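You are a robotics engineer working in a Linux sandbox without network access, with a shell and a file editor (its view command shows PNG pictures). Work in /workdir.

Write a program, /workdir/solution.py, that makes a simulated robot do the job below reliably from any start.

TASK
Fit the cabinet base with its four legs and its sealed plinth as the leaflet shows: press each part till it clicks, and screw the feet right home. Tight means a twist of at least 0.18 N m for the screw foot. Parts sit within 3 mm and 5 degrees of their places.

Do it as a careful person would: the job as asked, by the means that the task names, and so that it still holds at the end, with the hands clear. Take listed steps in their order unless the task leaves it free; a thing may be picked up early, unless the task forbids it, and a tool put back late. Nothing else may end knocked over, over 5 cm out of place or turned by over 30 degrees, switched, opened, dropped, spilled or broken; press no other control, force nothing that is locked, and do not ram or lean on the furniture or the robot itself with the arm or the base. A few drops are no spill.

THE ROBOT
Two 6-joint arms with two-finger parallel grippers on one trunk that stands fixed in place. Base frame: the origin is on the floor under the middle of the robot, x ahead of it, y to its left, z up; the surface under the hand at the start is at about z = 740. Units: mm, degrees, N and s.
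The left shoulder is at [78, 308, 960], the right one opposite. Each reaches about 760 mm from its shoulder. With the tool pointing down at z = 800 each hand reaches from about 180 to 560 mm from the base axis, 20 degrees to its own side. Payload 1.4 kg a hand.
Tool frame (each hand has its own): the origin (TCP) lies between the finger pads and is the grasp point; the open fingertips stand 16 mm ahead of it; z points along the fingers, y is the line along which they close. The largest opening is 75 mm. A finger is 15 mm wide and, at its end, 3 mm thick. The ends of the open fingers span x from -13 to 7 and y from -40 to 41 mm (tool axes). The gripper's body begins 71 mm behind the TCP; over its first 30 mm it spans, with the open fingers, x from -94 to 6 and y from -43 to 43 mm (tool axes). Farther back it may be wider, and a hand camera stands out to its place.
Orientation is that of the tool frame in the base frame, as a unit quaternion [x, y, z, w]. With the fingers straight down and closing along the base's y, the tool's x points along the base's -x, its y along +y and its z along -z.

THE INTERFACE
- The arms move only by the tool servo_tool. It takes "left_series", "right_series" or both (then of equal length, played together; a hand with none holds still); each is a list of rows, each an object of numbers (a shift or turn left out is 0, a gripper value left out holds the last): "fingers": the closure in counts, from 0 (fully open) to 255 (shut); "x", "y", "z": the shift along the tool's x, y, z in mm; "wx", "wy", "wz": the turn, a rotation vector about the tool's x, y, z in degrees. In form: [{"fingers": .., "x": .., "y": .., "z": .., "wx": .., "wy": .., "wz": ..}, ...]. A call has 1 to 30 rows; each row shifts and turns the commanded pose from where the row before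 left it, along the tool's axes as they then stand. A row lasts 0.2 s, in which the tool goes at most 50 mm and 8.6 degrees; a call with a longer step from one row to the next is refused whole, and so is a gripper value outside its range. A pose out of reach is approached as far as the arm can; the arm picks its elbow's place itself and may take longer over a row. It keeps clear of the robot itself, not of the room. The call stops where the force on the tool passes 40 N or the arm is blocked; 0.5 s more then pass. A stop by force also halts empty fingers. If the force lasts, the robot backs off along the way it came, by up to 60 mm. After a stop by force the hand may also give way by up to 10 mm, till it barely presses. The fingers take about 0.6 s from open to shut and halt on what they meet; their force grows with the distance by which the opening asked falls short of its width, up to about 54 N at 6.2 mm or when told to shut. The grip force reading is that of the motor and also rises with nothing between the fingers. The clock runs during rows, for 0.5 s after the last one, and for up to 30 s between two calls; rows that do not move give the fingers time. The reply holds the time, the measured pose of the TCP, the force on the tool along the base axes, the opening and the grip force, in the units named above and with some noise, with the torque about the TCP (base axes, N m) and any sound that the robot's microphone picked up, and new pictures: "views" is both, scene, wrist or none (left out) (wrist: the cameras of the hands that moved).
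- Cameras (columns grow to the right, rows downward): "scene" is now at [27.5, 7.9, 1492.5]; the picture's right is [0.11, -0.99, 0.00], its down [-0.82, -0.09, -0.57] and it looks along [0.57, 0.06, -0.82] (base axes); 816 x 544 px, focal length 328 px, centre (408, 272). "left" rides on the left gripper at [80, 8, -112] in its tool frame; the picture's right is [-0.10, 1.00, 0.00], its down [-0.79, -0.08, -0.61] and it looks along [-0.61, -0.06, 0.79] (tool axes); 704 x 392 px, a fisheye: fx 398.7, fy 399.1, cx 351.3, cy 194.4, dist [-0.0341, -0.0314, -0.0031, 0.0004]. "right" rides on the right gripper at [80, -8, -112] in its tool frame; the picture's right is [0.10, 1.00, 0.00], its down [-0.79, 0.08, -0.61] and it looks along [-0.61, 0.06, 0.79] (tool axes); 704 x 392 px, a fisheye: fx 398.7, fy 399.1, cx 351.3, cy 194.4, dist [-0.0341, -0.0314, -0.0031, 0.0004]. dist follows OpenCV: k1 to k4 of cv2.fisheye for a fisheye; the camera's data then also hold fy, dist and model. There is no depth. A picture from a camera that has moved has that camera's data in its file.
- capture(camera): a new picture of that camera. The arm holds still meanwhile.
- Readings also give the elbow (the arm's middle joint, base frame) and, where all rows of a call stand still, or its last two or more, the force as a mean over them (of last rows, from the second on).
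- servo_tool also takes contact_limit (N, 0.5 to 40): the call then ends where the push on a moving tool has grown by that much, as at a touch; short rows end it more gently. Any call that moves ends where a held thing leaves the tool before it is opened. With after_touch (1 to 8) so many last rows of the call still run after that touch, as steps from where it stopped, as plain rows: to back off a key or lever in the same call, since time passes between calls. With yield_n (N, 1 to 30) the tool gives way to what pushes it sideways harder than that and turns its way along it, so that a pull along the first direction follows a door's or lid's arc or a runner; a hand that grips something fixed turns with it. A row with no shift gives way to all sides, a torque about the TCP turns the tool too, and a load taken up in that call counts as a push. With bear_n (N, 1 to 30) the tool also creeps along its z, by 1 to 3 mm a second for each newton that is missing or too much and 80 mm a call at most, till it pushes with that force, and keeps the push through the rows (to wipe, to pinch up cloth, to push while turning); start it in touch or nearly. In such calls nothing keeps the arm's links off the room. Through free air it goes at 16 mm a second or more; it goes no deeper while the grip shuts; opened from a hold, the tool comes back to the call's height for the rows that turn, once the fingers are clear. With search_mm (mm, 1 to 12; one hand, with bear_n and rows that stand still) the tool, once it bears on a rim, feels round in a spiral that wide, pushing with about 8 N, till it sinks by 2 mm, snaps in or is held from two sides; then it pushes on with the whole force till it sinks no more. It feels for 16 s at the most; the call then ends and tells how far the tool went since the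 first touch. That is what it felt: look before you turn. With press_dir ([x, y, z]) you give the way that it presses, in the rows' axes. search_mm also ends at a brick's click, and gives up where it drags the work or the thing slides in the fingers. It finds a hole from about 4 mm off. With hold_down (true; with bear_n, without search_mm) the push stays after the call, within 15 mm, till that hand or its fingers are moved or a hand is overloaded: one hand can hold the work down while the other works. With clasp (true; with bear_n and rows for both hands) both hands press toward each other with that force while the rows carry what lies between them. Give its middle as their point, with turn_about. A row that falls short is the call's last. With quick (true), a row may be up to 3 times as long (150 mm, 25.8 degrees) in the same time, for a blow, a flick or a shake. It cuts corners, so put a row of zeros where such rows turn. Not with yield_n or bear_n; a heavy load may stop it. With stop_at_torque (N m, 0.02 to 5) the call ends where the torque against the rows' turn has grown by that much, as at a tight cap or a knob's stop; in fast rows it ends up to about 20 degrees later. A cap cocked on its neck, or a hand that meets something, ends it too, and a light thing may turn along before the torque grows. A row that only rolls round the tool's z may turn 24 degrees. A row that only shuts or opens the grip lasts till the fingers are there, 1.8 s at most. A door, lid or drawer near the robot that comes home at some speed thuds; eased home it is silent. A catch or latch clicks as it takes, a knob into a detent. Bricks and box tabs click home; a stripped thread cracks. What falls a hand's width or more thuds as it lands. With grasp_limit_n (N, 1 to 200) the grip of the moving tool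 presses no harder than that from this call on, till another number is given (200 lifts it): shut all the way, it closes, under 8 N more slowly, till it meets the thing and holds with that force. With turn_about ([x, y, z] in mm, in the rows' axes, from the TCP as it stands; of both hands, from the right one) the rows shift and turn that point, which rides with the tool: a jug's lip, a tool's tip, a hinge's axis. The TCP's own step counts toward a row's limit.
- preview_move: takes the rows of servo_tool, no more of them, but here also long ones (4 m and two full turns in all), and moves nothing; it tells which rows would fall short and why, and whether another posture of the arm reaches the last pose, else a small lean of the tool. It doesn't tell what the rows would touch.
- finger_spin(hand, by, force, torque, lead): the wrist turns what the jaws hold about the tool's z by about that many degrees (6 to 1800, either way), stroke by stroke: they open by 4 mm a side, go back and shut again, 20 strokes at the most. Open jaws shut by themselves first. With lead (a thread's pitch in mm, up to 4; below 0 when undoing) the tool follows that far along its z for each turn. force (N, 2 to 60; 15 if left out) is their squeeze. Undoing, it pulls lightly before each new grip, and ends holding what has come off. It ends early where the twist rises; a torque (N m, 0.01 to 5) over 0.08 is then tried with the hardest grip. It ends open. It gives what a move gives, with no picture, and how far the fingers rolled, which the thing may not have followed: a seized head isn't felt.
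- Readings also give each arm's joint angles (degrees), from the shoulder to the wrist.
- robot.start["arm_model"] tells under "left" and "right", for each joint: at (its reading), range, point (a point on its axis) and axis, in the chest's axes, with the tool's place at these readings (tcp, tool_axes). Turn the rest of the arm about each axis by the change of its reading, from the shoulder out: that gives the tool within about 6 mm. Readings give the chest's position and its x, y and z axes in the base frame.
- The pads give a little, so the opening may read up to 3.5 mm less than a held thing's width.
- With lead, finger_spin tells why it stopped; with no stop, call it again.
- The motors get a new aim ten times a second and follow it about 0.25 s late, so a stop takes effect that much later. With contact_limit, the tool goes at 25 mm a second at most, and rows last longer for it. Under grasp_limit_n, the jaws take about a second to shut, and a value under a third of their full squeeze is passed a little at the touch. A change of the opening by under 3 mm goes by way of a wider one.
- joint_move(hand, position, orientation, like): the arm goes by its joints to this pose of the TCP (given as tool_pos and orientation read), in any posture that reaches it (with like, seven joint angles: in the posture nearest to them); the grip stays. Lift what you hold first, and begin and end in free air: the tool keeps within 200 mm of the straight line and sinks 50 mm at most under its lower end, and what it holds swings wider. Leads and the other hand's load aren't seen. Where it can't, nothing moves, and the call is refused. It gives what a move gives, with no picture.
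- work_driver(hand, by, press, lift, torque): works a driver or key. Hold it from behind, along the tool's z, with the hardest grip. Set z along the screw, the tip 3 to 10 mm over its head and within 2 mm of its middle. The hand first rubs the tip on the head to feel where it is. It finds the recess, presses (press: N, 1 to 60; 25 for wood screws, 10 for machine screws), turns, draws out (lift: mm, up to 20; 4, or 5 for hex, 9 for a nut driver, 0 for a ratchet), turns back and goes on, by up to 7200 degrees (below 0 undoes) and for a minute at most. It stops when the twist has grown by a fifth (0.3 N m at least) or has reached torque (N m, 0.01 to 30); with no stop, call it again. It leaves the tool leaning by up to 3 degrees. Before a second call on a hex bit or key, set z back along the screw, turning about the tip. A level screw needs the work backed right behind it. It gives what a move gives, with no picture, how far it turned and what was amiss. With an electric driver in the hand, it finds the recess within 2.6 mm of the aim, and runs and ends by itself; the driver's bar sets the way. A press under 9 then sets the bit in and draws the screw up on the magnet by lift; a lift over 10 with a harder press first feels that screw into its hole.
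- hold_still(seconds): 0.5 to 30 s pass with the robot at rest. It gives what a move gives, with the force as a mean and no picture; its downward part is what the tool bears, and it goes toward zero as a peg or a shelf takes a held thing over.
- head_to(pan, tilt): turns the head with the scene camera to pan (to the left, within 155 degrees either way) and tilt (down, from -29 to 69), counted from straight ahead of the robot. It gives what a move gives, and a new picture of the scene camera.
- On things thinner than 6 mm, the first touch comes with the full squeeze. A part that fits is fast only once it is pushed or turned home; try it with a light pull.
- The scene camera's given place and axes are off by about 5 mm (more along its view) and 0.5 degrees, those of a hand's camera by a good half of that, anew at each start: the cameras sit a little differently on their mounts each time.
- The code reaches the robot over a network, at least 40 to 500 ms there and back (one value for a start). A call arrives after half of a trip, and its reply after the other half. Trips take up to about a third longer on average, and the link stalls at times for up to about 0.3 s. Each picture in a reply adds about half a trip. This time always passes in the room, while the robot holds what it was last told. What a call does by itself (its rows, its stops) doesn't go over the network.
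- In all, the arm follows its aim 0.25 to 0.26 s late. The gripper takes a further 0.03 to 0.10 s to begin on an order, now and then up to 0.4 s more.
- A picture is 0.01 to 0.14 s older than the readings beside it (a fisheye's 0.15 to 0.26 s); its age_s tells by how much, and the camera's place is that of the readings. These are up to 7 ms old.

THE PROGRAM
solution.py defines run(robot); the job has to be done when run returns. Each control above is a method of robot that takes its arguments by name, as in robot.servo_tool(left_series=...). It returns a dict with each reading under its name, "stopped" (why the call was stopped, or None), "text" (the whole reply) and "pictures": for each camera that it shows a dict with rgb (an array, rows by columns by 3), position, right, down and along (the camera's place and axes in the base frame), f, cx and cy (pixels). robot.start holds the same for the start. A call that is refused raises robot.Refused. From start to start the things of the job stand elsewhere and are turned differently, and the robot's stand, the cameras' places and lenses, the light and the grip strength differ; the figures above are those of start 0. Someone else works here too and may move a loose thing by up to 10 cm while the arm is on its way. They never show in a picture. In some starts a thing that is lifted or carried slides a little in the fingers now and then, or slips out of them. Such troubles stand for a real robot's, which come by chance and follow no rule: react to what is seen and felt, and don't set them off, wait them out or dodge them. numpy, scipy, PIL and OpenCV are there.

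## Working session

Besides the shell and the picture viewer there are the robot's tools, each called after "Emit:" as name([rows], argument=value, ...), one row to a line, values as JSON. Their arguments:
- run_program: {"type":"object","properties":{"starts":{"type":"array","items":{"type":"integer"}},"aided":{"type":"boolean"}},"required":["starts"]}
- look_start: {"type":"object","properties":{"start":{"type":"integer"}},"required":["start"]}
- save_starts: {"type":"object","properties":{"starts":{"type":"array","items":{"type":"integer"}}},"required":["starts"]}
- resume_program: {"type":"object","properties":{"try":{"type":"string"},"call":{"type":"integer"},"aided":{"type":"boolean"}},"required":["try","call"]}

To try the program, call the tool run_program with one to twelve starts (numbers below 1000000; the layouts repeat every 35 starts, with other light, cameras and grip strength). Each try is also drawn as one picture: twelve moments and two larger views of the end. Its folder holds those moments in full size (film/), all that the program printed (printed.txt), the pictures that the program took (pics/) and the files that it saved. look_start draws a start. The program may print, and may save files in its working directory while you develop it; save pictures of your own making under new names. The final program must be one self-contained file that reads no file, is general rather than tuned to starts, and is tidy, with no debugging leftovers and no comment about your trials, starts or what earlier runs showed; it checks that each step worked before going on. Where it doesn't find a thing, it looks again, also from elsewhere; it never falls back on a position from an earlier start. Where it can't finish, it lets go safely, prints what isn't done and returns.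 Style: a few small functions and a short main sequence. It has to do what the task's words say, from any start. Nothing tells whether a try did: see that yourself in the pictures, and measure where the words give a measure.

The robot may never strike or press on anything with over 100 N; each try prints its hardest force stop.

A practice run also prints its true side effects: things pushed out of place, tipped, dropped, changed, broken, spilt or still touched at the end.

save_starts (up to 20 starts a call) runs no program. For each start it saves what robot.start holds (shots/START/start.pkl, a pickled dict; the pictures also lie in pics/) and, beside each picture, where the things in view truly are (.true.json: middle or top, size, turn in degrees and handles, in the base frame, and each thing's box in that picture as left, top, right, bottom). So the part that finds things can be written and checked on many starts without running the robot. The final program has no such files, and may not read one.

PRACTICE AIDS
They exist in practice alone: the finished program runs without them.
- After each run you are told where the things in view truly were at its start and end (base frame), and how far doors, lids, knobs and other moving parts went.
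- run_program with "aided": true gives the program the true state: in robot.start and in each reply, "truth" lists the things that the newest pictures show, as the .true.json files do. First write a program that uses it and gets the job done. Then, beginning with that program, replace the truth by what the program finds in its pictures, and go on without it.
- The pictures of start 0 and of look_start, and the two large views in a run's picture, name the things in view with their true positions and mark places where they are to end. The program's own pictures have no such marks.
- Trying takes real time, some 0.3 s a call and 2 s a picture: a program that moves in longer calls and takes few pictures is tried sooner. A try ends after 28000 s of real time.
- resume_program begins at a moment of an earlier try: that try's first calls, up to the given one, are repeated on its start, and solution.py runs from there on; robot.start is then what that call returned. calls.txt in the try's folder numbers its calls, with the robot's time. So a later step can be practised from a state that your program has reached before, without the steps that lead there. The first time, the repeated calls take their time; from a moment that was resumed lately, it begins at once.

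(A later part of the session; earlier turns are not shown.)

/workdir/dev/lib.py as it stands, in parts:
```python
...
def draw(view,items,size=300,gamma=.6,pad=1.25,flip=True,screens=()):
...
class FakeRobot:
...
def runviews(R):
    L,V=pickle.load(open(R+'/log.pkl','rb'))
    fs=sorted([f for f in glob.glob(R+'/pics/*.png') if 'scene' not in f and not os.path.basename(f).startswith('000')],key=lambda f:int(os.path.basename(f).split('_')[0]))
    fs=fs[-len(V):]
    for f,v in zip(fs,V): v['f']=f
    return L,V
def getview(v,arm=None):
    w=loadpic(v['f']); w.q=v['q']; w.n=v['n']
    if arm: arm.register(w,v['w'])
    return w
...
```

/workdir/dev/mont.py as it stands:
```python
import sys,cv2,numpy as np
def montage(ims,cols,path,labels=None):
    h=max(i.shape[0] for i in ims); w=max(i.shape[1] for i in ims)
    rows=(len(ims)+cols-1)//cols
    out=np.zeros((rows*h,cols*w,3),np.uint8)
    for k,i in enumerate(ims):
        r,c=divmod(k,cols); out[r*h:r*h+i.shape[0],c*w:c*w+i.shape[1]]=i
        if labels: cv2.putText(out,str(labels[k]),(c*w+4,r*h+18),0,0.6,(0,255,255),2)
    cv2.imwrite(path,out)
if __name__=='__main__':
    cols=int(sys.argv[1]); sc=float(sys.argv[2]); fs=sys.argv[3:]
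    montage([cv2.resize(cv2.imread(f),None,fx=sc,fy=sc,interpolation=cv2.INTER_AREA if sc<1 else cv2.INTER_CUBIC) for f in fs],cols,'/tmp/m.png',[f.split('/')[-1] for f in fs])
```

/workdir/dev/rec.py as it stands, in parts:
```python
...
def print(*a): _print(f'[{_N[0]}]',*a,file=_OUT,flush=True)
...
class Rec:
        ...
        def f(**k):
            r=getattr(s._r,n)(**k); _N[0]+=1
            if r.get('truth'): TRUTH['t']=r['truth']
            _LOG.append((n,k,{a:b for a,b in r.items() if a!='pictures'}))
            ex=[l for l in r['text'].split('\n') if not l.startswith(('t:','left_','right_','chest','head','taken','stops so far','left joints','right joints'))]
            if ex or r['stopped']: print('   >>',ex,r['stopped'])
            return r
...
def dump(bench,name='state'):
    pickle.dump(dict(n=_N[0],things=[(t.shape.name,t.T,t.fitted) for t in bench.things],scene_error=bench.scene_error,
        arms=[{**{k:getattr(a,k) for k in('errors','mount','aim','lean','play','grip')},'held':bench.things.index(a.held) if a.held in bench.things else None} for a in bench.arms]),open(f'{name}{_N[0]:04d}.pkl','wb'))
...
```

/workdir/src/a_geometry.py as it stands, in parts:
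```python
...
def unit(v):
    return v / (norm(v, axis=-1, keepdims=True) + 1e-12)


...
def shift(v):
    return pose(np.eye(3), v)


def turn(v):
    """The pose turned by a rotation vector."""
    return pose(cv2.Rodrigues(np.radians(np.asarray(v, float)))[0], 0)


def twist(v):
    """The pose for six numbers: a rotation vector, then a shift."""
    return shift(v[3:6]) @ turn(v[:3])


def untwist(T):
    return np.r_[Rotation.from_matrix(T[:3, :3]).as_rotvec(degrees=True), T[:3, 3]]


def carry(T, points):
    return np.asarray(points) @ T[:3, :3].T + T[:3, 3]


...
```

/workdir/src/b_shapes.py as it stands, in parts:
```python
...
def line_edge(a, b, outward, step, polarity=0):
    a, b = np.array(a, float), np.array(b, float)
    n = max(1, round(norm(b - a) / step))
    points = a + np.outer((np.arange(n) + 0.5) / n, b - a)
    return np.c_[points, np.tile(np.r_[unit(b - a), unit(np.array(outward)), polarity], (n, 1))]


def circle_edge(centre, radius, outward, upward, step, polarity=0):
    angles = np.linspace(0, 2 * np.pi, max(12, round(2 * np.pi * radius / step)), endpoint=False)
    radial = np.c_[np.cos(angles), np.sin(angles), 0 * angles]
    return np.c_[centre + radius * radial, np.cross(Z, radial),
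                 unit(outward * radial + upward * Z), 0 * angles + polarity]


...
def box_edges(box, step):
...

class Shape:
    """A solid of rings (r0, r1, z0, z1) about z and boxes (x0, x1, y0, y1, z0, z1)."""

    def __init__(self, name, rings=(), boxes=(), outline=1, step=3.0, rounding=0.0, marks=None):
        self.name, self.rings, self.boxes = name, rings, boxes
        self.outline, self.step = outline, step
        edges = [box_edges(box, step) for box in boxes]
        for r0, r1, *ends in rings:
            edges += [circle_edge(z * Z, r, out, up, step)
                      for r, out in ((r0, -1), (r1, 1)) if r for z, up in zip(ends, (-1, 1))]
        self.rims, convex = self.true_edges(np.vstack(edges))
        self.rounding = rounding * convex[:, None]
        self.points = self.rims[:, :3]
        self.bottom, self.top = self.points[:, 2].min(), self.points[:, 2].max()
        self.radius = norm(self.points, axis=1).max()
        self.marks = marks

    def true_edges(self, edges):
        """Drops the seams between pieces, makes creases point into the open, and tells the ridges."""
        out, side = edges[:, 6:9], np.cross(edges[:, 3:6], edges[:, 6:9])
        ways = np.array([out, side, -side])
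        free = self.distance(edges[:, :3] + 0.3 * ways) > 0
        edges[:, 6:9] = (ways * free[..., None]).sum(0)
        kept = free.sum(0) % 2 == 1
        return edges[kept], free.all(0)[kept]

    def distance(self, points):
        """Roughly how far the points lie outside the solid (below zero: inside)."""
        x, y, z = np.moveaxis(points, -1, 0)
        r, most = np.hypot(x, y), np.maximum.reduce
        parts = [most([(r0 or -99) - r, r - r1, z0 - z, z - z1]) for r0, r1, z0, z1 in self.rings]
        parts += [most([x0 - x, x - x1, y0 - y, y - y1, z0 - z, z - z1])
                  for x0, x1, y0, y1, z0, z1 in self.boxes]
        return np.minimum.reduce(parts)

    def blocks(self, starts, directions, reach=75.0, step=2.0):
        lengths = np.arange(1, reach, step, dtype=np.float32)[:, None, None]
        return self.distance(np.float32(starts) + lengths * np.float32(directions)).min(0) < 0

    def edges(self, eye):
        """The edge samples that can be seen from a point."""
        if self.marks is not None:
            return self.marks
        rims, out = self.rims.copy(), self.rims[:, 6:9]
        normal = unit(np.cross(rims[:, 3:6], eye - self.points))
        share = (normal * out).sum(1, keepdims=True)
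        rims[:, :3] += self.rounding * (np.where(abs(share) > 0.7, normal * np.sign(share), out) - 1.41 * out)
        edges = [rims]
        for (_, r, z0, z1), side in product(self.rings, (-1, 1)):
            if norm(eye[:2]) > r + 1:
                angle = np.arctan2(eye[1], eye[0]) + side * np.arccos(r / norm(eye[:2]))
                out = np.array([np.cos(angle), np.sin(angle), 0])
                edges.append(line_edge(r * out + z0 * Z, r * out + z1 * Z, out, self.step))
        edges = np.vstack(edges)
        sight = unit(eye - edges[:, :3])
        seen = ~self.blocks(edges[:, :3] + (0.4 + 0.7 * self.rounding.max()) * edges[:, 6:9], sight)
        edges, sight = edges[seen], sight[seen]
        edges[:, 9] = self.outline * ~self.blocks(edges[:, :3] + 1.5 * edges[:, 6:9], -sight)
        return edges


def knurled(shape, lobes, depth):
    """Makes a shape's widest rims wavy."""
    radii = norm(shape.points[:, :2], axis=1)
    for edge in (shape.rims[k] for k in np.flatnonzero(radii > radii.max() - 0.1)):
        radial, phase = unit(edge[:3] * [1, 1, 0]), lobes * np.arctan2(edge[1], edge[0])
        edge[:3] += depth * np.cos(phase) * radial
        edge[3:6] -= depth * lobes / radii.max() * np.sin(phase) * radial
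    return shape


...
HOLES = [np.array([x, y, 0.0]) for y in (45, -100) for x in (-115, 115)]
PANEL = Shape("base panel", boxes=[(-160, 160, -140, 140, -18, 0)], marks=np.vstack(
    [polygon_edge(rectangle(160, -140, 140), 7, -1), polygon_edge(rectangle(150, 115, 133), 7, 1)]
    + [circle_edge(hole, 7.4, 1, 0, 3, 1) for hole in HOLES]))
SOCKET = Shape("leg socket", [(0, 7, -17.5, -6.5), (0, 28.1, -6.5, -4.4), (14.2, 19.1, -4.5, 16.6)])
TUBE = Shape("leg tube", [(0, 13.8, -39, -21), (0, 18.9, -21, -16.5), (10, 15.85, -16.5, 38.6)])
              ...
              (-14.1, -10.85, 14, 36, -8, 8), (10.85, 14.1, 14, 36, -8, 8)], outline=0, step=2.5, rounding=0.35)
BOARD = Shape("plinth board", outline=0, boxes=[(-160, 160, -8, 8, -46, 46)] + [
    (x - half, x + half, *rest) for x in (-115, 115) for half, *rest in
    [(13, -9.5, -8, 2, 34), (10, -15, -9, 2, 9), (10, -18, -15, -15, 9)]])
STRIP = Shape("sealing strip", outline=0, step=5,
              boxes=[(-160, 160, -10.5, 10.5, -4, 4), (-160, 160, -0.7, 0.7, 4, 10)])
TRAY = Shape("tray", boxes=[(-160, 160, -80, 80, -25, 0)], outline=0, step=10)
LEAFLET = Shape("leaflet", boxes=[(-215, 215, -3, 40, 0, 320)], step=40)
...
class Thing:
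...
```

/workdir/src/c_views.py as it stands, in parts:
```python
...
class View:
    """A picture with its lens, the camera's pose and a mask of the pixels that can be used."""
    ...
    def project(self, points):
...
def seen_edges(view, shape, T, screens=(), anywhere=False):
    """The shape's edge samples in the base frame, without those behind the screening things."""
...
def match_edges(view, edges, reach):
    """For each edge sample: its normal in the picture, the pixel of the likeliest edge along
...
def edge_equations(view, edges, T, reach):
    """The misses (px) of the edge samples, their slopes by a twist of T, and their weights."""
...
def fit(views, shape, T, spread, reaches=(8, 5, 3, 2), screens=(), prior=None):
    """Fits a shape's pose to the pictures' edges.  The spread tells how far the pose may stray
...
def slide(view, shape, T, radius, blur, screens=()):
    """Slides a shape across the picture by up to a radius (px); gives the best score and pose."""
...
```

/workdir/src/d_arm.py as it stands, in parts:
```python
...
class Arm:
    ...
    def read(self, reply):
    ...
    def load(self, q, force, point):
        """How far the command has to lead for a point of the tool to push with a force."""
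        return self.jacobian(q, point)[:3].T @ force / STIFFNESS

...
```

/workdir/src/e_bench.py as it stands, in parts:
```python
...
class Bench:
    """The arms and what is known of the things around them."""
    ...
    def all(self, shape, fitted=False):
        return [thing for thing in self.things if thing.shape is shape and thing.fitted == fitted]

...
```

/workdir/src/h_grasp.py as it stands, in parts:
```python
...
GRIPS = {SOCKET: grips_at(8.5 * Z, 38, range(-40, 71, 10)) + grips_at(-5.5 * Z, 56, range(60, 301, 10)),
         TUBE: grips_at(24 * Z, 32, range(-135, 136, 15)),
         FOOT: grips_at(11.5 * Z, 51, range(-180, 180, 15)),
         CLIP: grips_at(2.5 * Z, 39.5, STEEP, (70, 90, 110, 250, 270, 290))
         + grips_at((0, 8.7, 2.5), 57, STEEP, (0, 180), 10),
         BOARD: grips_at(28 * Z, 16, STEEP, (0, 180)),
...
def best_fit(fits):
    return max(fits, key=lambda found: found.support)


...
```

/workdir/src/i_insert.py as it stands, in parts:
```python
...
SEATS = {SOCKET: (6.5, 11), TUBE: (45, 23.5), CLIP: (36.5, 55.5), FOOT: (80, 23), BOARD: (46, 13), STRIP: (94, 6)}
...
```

View /tmp/m.png

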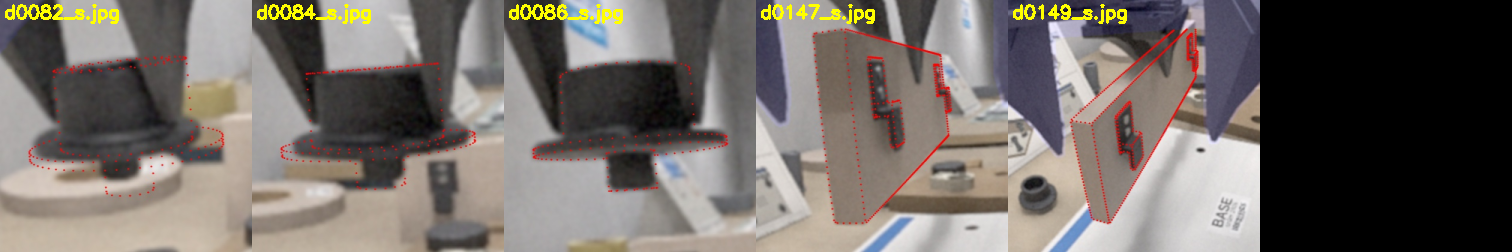

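```bash
cd /workdir/dev && cat > t22.py <<'E'
from lib import *
L,V=runviews('../runs/015_start15'); D={v['n']:v for v in V}
ims=[]
for n in (165,169,173,187,189,191,193,201):
    i=cv2.imread(D[n]['f'])[::-1,::-1]; c=i[160:360,252:452]; ims.append(cv2.resize(((c/255.)**.7*255).astype(np.uint8),None,fx=1.7,fy=1.7,interpolation=cv2.INTER_CUBIC))
montage(ims,4,'/tmp/m.png')
E
python3 t22.py
```

```text
(no output)
```

View /tmp/m.png

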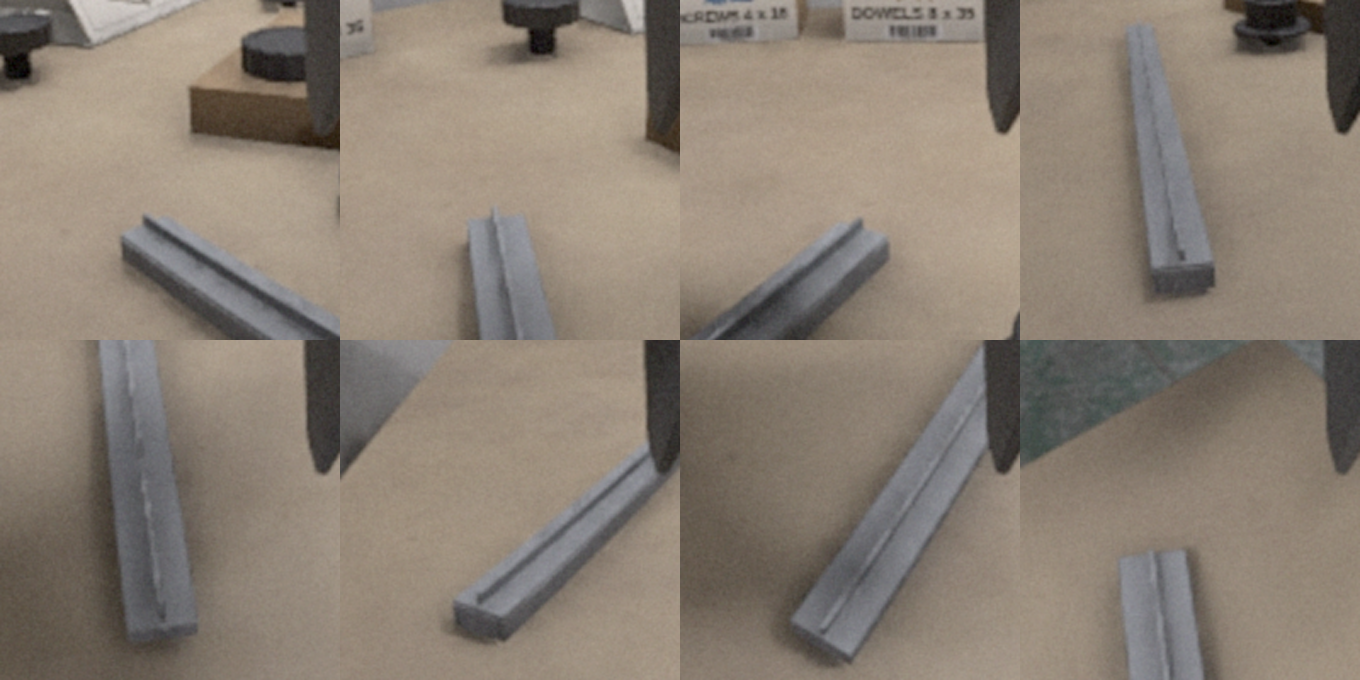

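```bash
cd /workdir/dev && cat >> lib.py <<'E'
def loadbench(statefile):
    S=pickle.load(open(statefile,'rb')); k=int(statefile.split('start')[1].split('/')[0].split('_')[0]); b=Bench(FakeRobot(k%35)); sh={s.name:s for s in globals().values() if isinstance(s,Shape)}
    b.things=[Thing(sh[n],T,f) for n,T,f in S['things']]; b.panel=[t for t in b.things if t.shape is PANEL][0]; b.scene_error=S['scene_error']
    for a,d in zip(b.arms,S['arms']):
        a.__dict__.update(d); a.held=None if d['held'] is None else b.things[d['held']]
    return b
def viewsof(R,b):
    L,V=runviews(R); D={v['n']:v for v in V}
    return (lambda n: getview(D[n],b.arms[D[n]['side']=='right'])),D
def show(*a,**k): pass
E
cat > t23.py <<'E'
from lib import *
from scipy.optimize import least_squares
b=loadbench('../runs/008_start15/state0049.pkl'); get,D=viewsof('../runs/015_start15',b)
vs=[get(n) for n in D if n>=165]
def mk(p): return Shape('s',outline=0,step=3,boxes=[(-p[0],p[0],-p[1],p[1],-8,p[2]),(-p[3],p[3],-p[4],p[4],p[2]-.1,p[5])])
p=np.array([162,10.5,2,160,.7,8.]); T=shift([383,481,748])@turn(Z*152)
T=fit(vs,mk(p),T,(1,1,3,9,9,3),(25,18,12,8,5,3)).T; print(untwist(T))
Ts=[T]*len(vs)
for it in range(5):
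    S=mk(p); Fs=[fit([v],S,t,(.2,.2,.2,.7,.7,.7),(6,4,3),prior=T) for v,t in zip(vs,Ts)]; Ts=[f.T for f in Fs]; T=T@twist(np.mean([untwist(inv(T)@t) for t in Ts],0))
    A=[];B=[];W=[];VI=[]
    for k,(v,t) in enumerate(zip(vs,Ts)):
        e=seen_edges(v,S,t); n,f,w=match_edges(v,e,3); loc=carry(inv(t),e[:,:3]); lip=(abs(loc[:,1])<p[4]+.01)&(abs(loc[:,0])<p[3]+.01)
        d=np.zeros((len(e),6,3)); on=lambda a,b: abs(abs(a)-abs(b))<.01
        d[:,0,0]=on(loc[:,0],p[0])*np.sign(loc[:,0]); d[:,1,1]=on(loc[:,1],p[1])*np.sign(loc[:,1]); d[:,2,2]=abs(loc[:,2]-p[2])<.2
        d[:,3,0]=on(loc[:,0],p[3])*lip*np.sign(loc[:,0]); d[:,4,1]=lip*on(loc[:,1],p[4])*np.sign(loc[:,1]); d[:,5,2]=abs(loc[:,2]-p[5])<.01
        m,sl,w=edge_equations(v,e,t,3); J=np.stack([((v.project(carry(t,loc+.01*d[:,j]))-v.project(e[:,:3]))*n).sum(1)/.01 for j in range(6)],1)
        Z0=np.zeros((len(e),6*len(vs))); Z0[:,6*k:6*k+6]=sl; A.append(np.c_[J,sl,Z0]); B.append(m); W.append(w/(1+m**2)**2)
    A,B,W=map(np.concatenate,(A,B,W)); P=np.diag(np.r_[[.01]*12,np.tile([25,25,25,2,2,2],len(vs))]); x0=np.r_[np.zeros(12),np.ravel([untwist(inv(T)@t) for t in Ts])]
    x=-solve(A.T*W@A+P,A.T@(W*B)+P@x0); p+=x[:6]; Ts=[t@twist(x[6:12]+x[12+6*k:18+6*k]) for k,t in enumerate(Ts)]; T=T@twist(x[6:12]); print(p,np.mean([f.support for f in Fs]),untwist(T))
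b=loadbench('../runs/014_start6/state0080.pkl'); get,D=viewsof('../runs/014_start6',b)
ims=[]
for n in (115,136,57,90):
    i=cv2.imread(D[n]['f'])[::-1,::-1]; c=i[110:370,262:442]; ims.append(cv2.resize(((c/255.)**.55*255).astype(np.uint8),None,fx=2.2,fy=2.2,interpolation=cv2.INTER_CUBIC))
montage(ims,4,'/tmp/m.png')
E
python3 t23.py
```

```text
[  0.38   2.18 152.01 379.98 476.92 750.42]
[161.88  10.12   2.08 160.1    0.73   7.66] 0.5205032136405755 [  0.07   0.97 151.94 379.99 477.11 750.49]
[161.92   9.97   2.13 160.29   0.73   7.21] 0.6152086603298951 [ -0.06   0.24 151.95 380.02 477.12 750.66]
[161.9    9.92   2.2  160.4    0.66   6.98] 0.6443192671447346 [ -0.07  -0.13 151.96 380.11 477.06 750.77]
[161.93   9.9    2.27 160.52   0.51   6.79] 0.6472321533170641 [ -0.13  -0.46 151.96 380.14 477.03 750.72]
[161.94   9.88   2.33 160.61   0.35   6.62] 0.6599994946225272 [ -0.19  -0.71 151.96 380.17 477.01 750.63]
```

View /tmp/m.png

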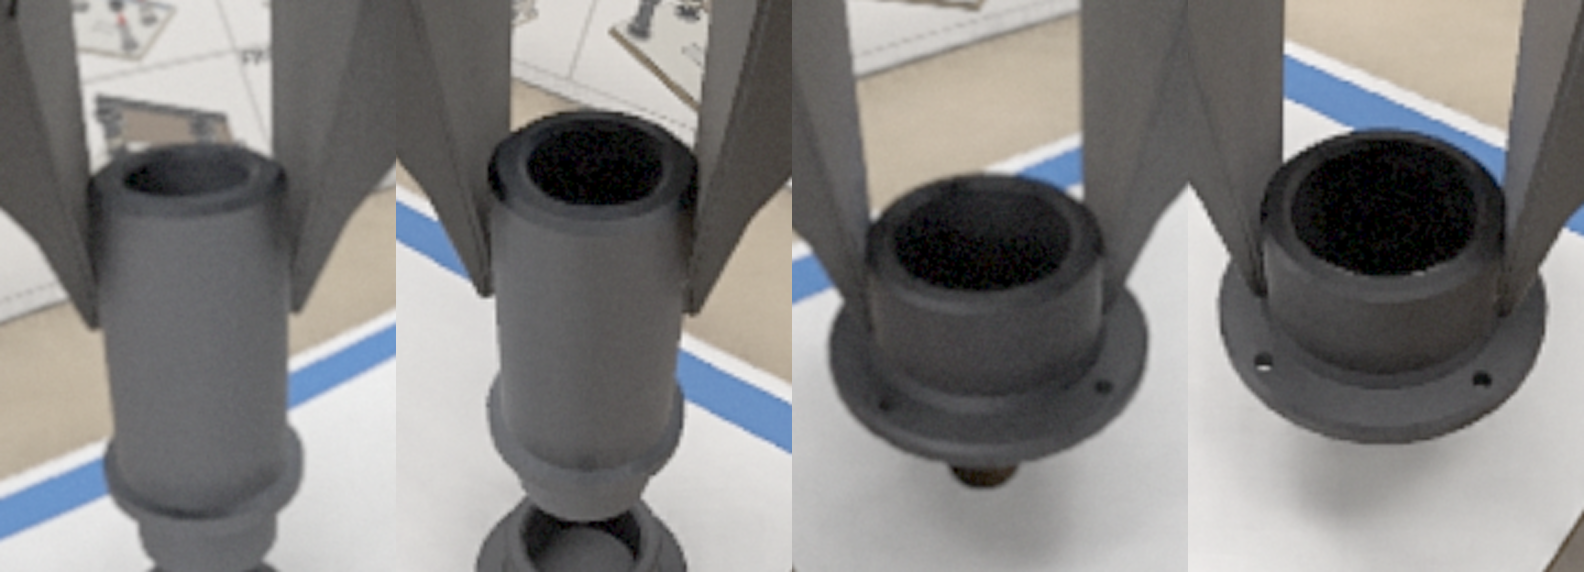

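```bash
cd /workdir && python3 - <<'E'
s=open('src/b_shapes.py').read()
a=s.index('class Shape:'); b=s.index('    def distance(self')
s=s[:a]+'''class Shape:
    """A solid of rings (r0, r1, z0, z1, bevel of the top rim) about z and boxes (x0, x1, y0, y1, z0, z1)."""

    def __init__(self, name, rings=(), boxes=(), outline=1, step=3.0, rounding=0.0, marks=None):
        self.name, self.rings, self.boxes = name, rings, boxes
        self.outline, self.step, self.marks = outline, step, marks
        pieces = [(box_edges(box, step), rounding) for box in boxes]
        for r0, r1, *ends, bevel in rings:
            pieces += [(circle_edge(z * Z, r, out, up, step), rounding + bevel * (out + up == 2))
                       for r, out in ((r0, -1), (r1, 1)) if r for z, up in zip(ends, (-1, 1))]
        rims = self.true_edges(np.vstack([np.c_[edge, [radius] * len(edge)] for edge, radius in pieces]))
        self.rims, self.points, self.rounding = rims[:, :10], rims[:, :3], rims[:, 10:]
        self.bottom, self.top = self.points[:, 2].min(), self.points[:, 2].max()
        self.radius = norm(self.points, axis=1).max()

    def true_edges(self, edges):
        """Drops the seams between pieces, and makes creases sharp and point into the open."""
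        out, side = edges[:, 6:9], np.cross(edges[:, 3:6], edges[:, 6:9])
        ways = np.array([out, side, -side])
        free = self.distance(edges[:, :3] + 0.3 * ways) > 0
        edges[:, 6:9] = (ways * free[..., None]).sum(0)
        edges[:, 10] *= free.all(0)
        return edges[free.sum(0) % 2 == 1]

'''+s[b:]
s=s.replace("for r0, r1, z0, z1 in self.rings]","for r0, r1, z0, z1, _ in self.rings]")
a=s.index("        rims, out = self.rims.copy()"); b=s.index('def knurled')
s=s[:a]+'''        edges = [np.c_[self.rims, self.rounding]]
        for (_, r, z0, z1, bevel), side in product(self.rings, (-1, 1)):
            if norm(eye[:2]) > r + 1:
                angle = np.arctan2(eye[1], eye[0]) + side * np.arccos(r / norm(eye[:2]))
                out = np.array([np.cos(angle), np.sin(angle), 0])
                flank = line_edge(r * out + z0 * Z, r * out + (z1 - bevel) * Z, out, self.step)
                edges.append(np.c_[flank, np.zeros(len(flank))])
        edges = np.vstack(edges)
        edges = edges[~self.blocks(edges[:, :3] + 0.4 * edges[:, 6:9], unit(eye - edges[:, :3]))]
        out, radius, sight = edges[:, 6:9], edges[:, 10:], unit(eye - edges[:, :3])
        edges[:, 9] = self.outline * ~self.blocks(edges[:, :3] + 1.5 * out, -sight)
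        normal = unit(np.cross(edges[:, 3:6], sight))
        share = (normal * out).sum(1, keepdims=True)
        contour = abs(share) > 0.7
        edges[:, :3] += radius * (np.where(contour, normal * np.sign(share), out) - 1.41 * out)
        return edges[(contour | (radius < 1.2))[:, 0], :10]


'''+s[b:]
a=s.index('SOCKET = Shape'); b=s.index('BOARD = Shape')
s=s[:a]+'''SOCKET = Shape("leg socket", [(0, 7, -17.5, -6.4, 0), (0, 28.1, -6.5, -4.4, 0), (14.2, 19.1, -4.5, 17.5, 2)], step=2)
TUBE = Shape("leg tube", [(0, 13.8, -39, -20, 0), (0, 18.9, -21, -16.5, 0), (10, 15.85, -18, 39, 2)], step=2)
FOOT = knurled(Shape("screw foot", [(0, 9, -19, 4.7, 0), (0, 25.5, 4.7, 19, 0)], step=2, rounding=1), 16, 0.5)
CLIP = Shape("plinth clip", [(16.2, 19.75, -8, 8, 0)],
             [(-14.1, 14.1, 17, 29.4, -8, 8), (-14.1, 14.1, 33.9, 37.2, -8, 8),
              (-14.1, -10.85, 14, 36, -8, 8), (10.85, 14.1, 14, 36, -8, 8)], outline=0, step=2.5, rounding=0.35)
'''+s[b:]
a=s.index('STRIP = Shape'); b=s.index('TRAY = Shape')
s=s[:a]+'''STRIP = Shape("sealing strip", outline=0, boxes=[(-162, 162, -10, 10, -8, 2.2), (-160, 160, -0.6, 0.6, 2, 7.4)])
'''+s[b:]
open('src/b_shapes.py','w').write(s)
E
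cat > dev/dims.py <<'E'
from lib import *
from scipy.spatial import cKDTree
def fitdims(mk,p,data,its=5,sig=1.0):
    """data: list of [view,T,prior,spread,screens]"""
    p=np.array(p,float); p0=p.copy()
    for it in range(its):
        S=mk(p); SS=[mk(p+d) for d in np.eye(len(p))*.002]; H=np.eye(len(p))/sig**2; g=H@(p-p0); sup=[]; dev=[]
        for d in data:
            v,T,pr,sp,sc=d; F=fit([v],S,T,sp,(4,3,2),sc,pr); d[1]=T=F.T; sup.append(F.support); dev.append(T[:3,3]-pr[:3,3])
            e=seen_edges(v,S,T,sc)
            if len(e)<12: continue
            n,f,w=match_edges(v,e,2.5); m,sl,w=edge_equations(v,e,T,2.5); J=[]
            for S2 in SS:
                e2=seen_edges(v,S2,T,anywhere=True); dd,ii=cKDTree(e2[:,:3]).query(e[:,:3]); J.append(((v.project(e2[ii,:3])-v.project(e[:,:3]))*n).sum(1)/.002); w=w*(dd<.02)
            J=np.array(J).T; w=w/(1+(m/1.)**2)**2; ax=np.kron(np.eye(2),pr[:3,:3].T)*sp; K=inv(ax@ax.T+np.diag([0,0,50*bool(S.rings),0,0,0])); st=untwist(inv(pr)@T)
            A=inv(sl.T*w@sl+K); B=J.T*w@sl; H+=J.T*w@J-B@A@B.T; g+=J.T@(w*m)-B@A@(sl.T@(w*m)+K@st)
        p-=np.clip(solve(H,g),-.6,.6); print(p,round(np.mean(sup),3))
    return p,np.array(sup),np.array(dev)
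E
cat > dev/t24.py <<'E'
from lib import *
import re
out={}
for R in ('014_start2','014_start6','014_start17'):
    R='../runs/'+R; st=sorted(glob.glob(R+'/state*.pkl')); b=loadbench(st[0]); get,D=viewsof(R,b); log=open(R+'/log.txt').read().split('\n'); k=-1
    for l in log:
        m=re.match(r'\[(\d+)\] +(\w+) (.*)',l)
        if not m: continue
        n,w,r=int(m[1]),m[2],m[3]
        if w=='plan': pitch=float(r.split()[-1])
        if w=='pick': shape=[s for s in GRIPS if s.name in r][0]; k+=1; G=[g for g in GRIPS[shape] if g.cost*2==pitch][-1]; seat=shift(HOLES[k%2]+Z*SEATS[shape][0])
        if w in('inhand','relaxed','true') and shape in (SOCKET,TUBE) and not(R.endswith('t2') and n>137):
            v=get(n+(w=='relaxed'))
            if w=='inhand':
                v.T=inv(v.tool)@v.T; T=inv(G.T); sp=(1,1,1,4,.4,4); F=fit([v],shape,slide(v,shape,T,20,2)[1],sp,prior=T); out.setdefault(shape.name,[]).append([v,F.T,T,sp,()])
            else:
                P=fit([v],PANEL,b.panel.T,(.3,.3,.5,3,3,1),screens=[Thing(shape,b.panel.T@seat)]); T=P.T@seat; sp=(.1,.1,.1,.2,.2,.2); sc=[Thing(SOCKET,T@shift(-38.5*Z))] if shape is TUBE else ()
                out[shape.name].append([v,T,T,sp,sc])
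pickle.dump({k:[[v.__dict__,a,b,c,[x.T for x in d]] for v,a,b,c,d in L] for k,L in out.items()},open('/tmp/dd.pkl','wb'))
E
cat > dev/t25.py <<'E'
from dims import *
out=pickle.load(open('/tmp/dd.pkl','rb'))
for L in out.values():
    for d in L: v=View.__new__(View); v.__dict__=d[0]; d[0]=v; d[4]=[Thing(SOCKET,T) for T in d[4]]
ims=[]
for name,mk,p in (('leg socket',lambda p:Shape('s',[(0,p[0],p[1],-6.4,0),(0,p[2],-6.5,p[3],0),(p[4],p[5],p[3]-.1,p[6],p[7])],step=2),[7,-17.5,28.1,-4.4,14.2,19.1,17.5,2]),
  ('leg tube',lambda p:Shape('s',[(0,p[0],p[1],p[3]+.1,0),(0,p[2],p[3],p[4],0),(p[5],p[6],p[4]-.1,p[7],p[8])],step=2),[13.8,-39,18.9,-21,-16.5,10,15.85,39,2])):
    D=out[name]; p,sup,dev=fitdims(mk,p,D,6); S=mk(p); print(sup)
    for v,T,pr,sp,sc in D:
        if sp[0]<.5: F=fit([v],S,T,(.1,.1,.1,3,3,3),screens=sc); print('  seated',F.T[:3,3]-pr[:3,3],round(F.support,2),end='')
        else: F=fit([v],S,T,(1,5,1,4,.4,4),prior=pr); print('\n  hand',untwist(inv(pr)@F.T)[[1,3,5]],round(F.support,2),end='')
    ims+=[draw(d[0],[(S,d[1])],screens=d[4]) for d in D[1::5]]
montage(ims,5,'/tmp/m.png')
E
cd dev; python3 t24.py; python3 t25.py
```

```text
[  7.   -17.5   28.03  -4.99  14.18  19.1   16.9    1.44] 0.576
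[  7.   -17.5   28.    -5.5   14.15  19.09  16.36   1.2 ] 0.614
[  7.   -17.5   27.99  -5.83  14.11  19.08  16.15   1.15] 0.614
[  7.04 -17.5   27.97  -6.07  14.11  19.03  16.07   1.  ] 0.618
[  7.02 -17.5   27.96  -6.23  14.11  18.98  16.03   0.9 ] 0.602
[  7.05 -17.5   27.95  -6.33  14.11  18.95  16.01   0.82] 0.607
[0.69 0.67 0.65 0.54 0.6  0.63 0.59 0.61 0.57 0.62 0.59 0.59 0.59 0.63 0.58 0.55 0.63 0.54 0.6  0.67 0.62 0.64 0.58 0.64 0.62 0.61 0.55]

  hand [1.45 0.83 2.42] 0.69
  hand [1.27 0.94 2.28] 0.67  seated [-0.09 -0.14  0.53] 0.66  seated [-0.4  -0.31  1.16] 0.57
  hand [-0.05  1.29  2.32] 0.6
  hand [-0.05  1.58  1.85] 0.63
  hand [-0.15  1.45  2.05] 0.59  seated [ 0.35  0.24 -0.32] 0.62  seated [-0.24  0.4   0.25] 0.57
  hand [-0.88 -2.02  1.6 ] 0.62
  hand [-1.27 -1.66  1.39] 0.6
  hand [-0.81 -2.14  1.62] 0.6
  hand [-0.81 -2.2   1.68] 0.59  seated [-0.05 -0.29  0.42] 0.64  seated [ 0.24 -0.67 -0.12] 0.59
  hand [-0.95  0.24  2.79] 0.55
  hand [-1.41  0.59  2.34] 0.63  seated [1.11 0.07 0.03] 0.6  seated [-0.07  0.27  0.34] 0.6
  hand [0.62 0.88 1.48] 0.67
  hand [0.83 1.   1.27] 0.62  seated [ 0.16 -0.37 -0.1 ] 0.64  seated [ 0.   -0.56 -0.28] 0.58
  hand [-0.25  0.12  3.1 ] 0.64
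  hand [-1.02  0.49  2.61] 0.62  seated [ 0.28  0.21 -0.14] 0.61  seated [-0.13  0.41  0.26] 0.55[ 13.8  -38.66  18.91 -21.39 -17.1   10.04  15.87  38.47   1.51] 0.49
[ 13.83 -38.21  18.89 -21.42 -17.26  10.05  15.87  38.31   1.26] 0.508
[ 13.85 -38.    18.89 -21.41 -17.3   10.06  15.86  38.24   1.15] 0.513
[ 13.89 -38.01  18.89 -21.42 -17.31  10.05  15.88  38.13   0.99] 0.495
[ 13.9  -37.97  18.89 -21.41 -17.3   10.04  15.89  38.08   0.91] 0.498
[ 13.91 -37.93  18.89 -21.41 -17.29  10.04  15.89  38.05   0.87] 0.5
[0.63 0.6  0.35 0.47 0.56 0.28 0.28 0.52 0.61 0.55 0.68 0.51 0.58 0.56 0.57 0.6  0.55 0.41 0.46 0.56 0.28 0.4  0.49]

  hand [-0.41  0.03  1.82] 0.63
  hand [-0.35  0.18  1.55] 0.59  seated [-1.11 -0.08  1.55] 0.44  seated [-0.73 -0.31  1.02] 0.49
  hand [-0.06 -0.92  1.06] 0.56
  hand [2.12 0.07 1.03] 0.27
  hand [ 4.01 -6.99  0.74] 0.37
  hand [ 0.17 -0.82  3.52] 0.52
  hand [ 0.15 -0.21  3.16] 0.61  seated [-0.42 -0.84  0.17] 0.6  seated [ 0.47 -1.15 -0.9 ] 0.73
  hand [-0.22  0.72  2.64] 0.51
  hand [-0.25  0.88  2.5 ] 0.58  seated [0.14 0.26 0.06] 0.56  seated [-0.17  0.37 -0.14] 0.58
  hand [-0.15 -0.65  1.64] 0.6
  hand [-0.32 -0.53  1.57] 0.55  seated [-0.67  0.03  0.42] 0.42  seated [-0.19 -0.27 -0.11] 0.46
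  hand [-0.21  0.31 -0.08] 0.56
  hand [ 0.   -9.33 -4.76] 0.28  seated [-0.89  0.27  0.65] 0.41  seated [-0.35  0.32 -0.35] 0.5
```

View /tmp/m.png

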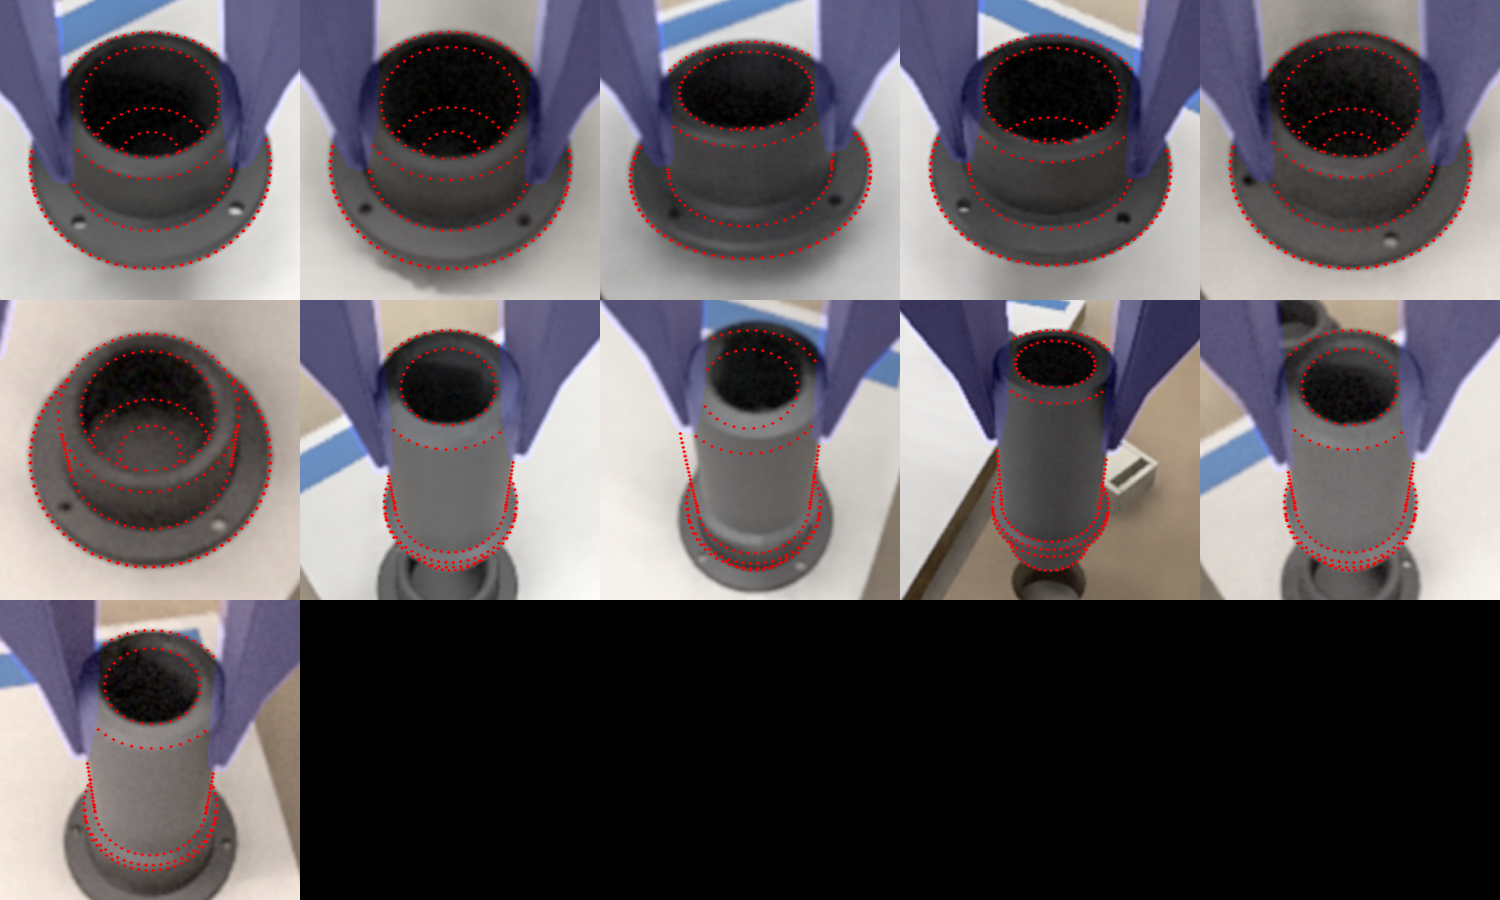

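```bash
cd /workdir && python3 - <<'E'
s=open('src/b_shapes.py').read()
a=s.index("        edges[:, 9] = self.outline *"); b=s.index('def knurled')
s=s[:a]+'''        normal = unit(np.cross(edges[:, 3:6], sight))
        share = (normal * out).sum(1, keepdims=True)
        normal, contour = normal * np.sign(share), abs(share[:, 0]) > 0.7
        edges[:, 9] = self.outline * (contour & ~self.blocks(edges[:, :3] + normal, -sight))
        edges[:, :3] += radius * (np.where(contour[:, None], normal, out) - 1.41 * out)
        apart_from_contours = (sight @ sight[contour].T).max(1, initial=0) < np.cos(0.011)
        return edges[contour | apart_from_contours & (radius[:, 0] < 1.1), :10]


'''+s[b:]
s=s.replace('(0, 7, -17.5, -6.4, 0)','(0, 7, -17.5, -6.5, 0)')
open('src/b_shapes.py','w').write(s)
s=open('dev/t24.py').read()
s=s.replace("F=fit([v],shape,slide(v,shape,T,20,2)[1],sp,prior=T)","F=best_fit([fit([v],shape,slide(v,shape,T,r,2)[1],sp,prior=T) for r in (3,9,20)])")
open('dev/t24.py','w').write(s)
s=open('dev/t25.py').read()
s=s.replace("p[7],p[8])],step=2)","p[7],max(p[8],1.15))],step=2,outline=int(sys.argv[1]))").replace("p[6],p[7])]","p[6],max(p[7],1.15))]").replace("ims+=[draw(d[0],[(S,d[1])],screens=d[4]) for d in D[1::5]]","ims+=[draw(d[0],[(S,d[1])],screens=d[4]) for d in D[1::6]]").replace("round(F.support,2),end=''","round(F.support,2),end=''")
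open('dev/t25.py','w').write(s)
E
cd dev; python3 t24.py; python3 t25.py 0
```

```text
[  7.   -17.5   27.85  -4.35  14.16  19.2   16.9    1.65] 0.565
[  7.   -17.5   27.75  -4.29  13.98  19.29  17.07   2.25] 0.654
[  7.   -17.5   27.71  -4.26  14.05  19.35  16.59   1.84] 0.657
[  7.   -17.5   27.68  -4.16  14.09  19.4   16.44   1.69] 0.685
[  7.   -17.5   27.68  -4.09  14.12  19.44  16.39   1.67] 0.691
[  7.   -17.5   27.67  -4.06  14.13  19.48  16.37   1.7 ] 0.694
[0.71 0.73 0.72 0.67 0.65 0.71 0.69 0.7  0.71 0.7  0.67 0.69 0.68 0.75 0.73 0.59 0.72 0.65 0.77 0.71 0.67 0.7  0.72 0.69 0.69 0.67 0.66]

  hand [1.62 0.49 2.34] 0.72
  hand [1.55 0.59 2.2 ] 0.74  seated [-0.41  0.03  0.52] 0.74  seated [-0.74 -0.14  1.06] 0.7
  hand [0.64 0.88 2.29] 0.65
  hand [0.47 1.23 1.75] 0.71
  hand [0.44 1.07 1.99] 0.69  seated [ 0.02  0.09 -0.36] 0.71  seated [-0.53  0.28 -0.  ] 0.72
  hand [-0.67 -2.22  1.42] 0.7
  hand [-1.01 -1.79  1.11] 0.66
  hand [-0.62 -2.11  1.26] 0.68
  hand [-0.61 -2.13  1.29] 0.68  seated [-0.18 -0.2   0.2 ] 0.75  seated [ 0.11 -0.58 -0.36] 0.74
  hand [-0.71 -0.03  2.63] 0.59
  hand [-0.6   0.27  2.22] 0.71  seated [ 0.9  -0.07 -0.08] 0.69  seated [-0.27  0.13  0.15] 0.76
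  hand [0.61 0.56 1.38] 0.72
  hand [0.96 0.65 1.23] 0.68  seated [-0.12 -0.17 -0.13] 0.7  seated [-0.25 -0.4  -0.55] 0.73
  hand [ 0.13 -0.15  2.9 ] 0.69
  hand [-0.48  0.16  2.47] 0.7  seated [-0.    0.01 -0.24] 0.68  seated [-0.43  0.19  0.  ] 0.67[ 13.79 -38.78  18.89 -21.32 -17.01  10.04  15.88  38.48   1.52] 0.634
[ 13.77 -38.6   18.87 -21.35 -17.1   10.06  15.88  38.31   1.29] 0.657
[ 13.75 -38.53  18.85 -21.35 -17.12  10.07  15.87  38.24   1.18] 0.663
[ 13.74 -38.52  18.85 -21.35 -17.12  10.07  15.87  38.21   1.14] 0.664
[ 13.74 -38.52  18.85 -21.35 -17.12  10.07  15.87  38.21   1.74] 0.664
[ 13.73 -38.5   18.84 -21.32 -17.08  10.07  15.87  38.21   1.33] 0.652
[0.71 0.75 0.58 0.73 0.61 0.3  0.65 0.63 0.65 0.55 0.76 0.63 0.65 0.64 0.73 0.73 0.68 0.66 0.7  0.61 0.66 0.67 0.72]

  hand [-0.34 -0.09  1.95] 0.72
  hand [-0.05  0.06  1.57] 0.76  seated [-0.81 -0.23  1.23] 0.73  seated [-0.53 -0.37  0.82] 0.77
  hand [ 0.09 -0.82  1.02] 0.61
  hand [-3.02 -0.26  3.17] 0.35
  hand [ 0.29 -1.53 -3.49] 0.65
  hand [ 0.67 -1.09  3.71] 0.63
  hand [ 1.29 -0.6   3.37] 0.66  seated [-0.92 -0.5   0.6 ] 0.65  seated [ 0.38 -1.07 -0.8 ] 0.82
  hand [-0.31  0.38  2.94] 0.63
  hand [0.06 0.75 2.49] 0.66  seated [-0.01  0.15  0.18] 0.67  seated [-0.37  0.21  0.12] 0.77
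  hand [ 0.   -0.82  1.77] 0.74
  hand [-0.03 -0.74  1.64] 0.7  seated [-0.42 -0.15  0.13] 0.69  seated [ 0.09 -0.38 -0.43] 0.7
  hand [-0.15  0.16  0.16] 0.62
  hand [ 0.15  0.14 -0.03] 0.67  seated [-0.07  0.21 -0.15] 0.67  seated [ 0.06  0.25 -0.85] 0.73
```

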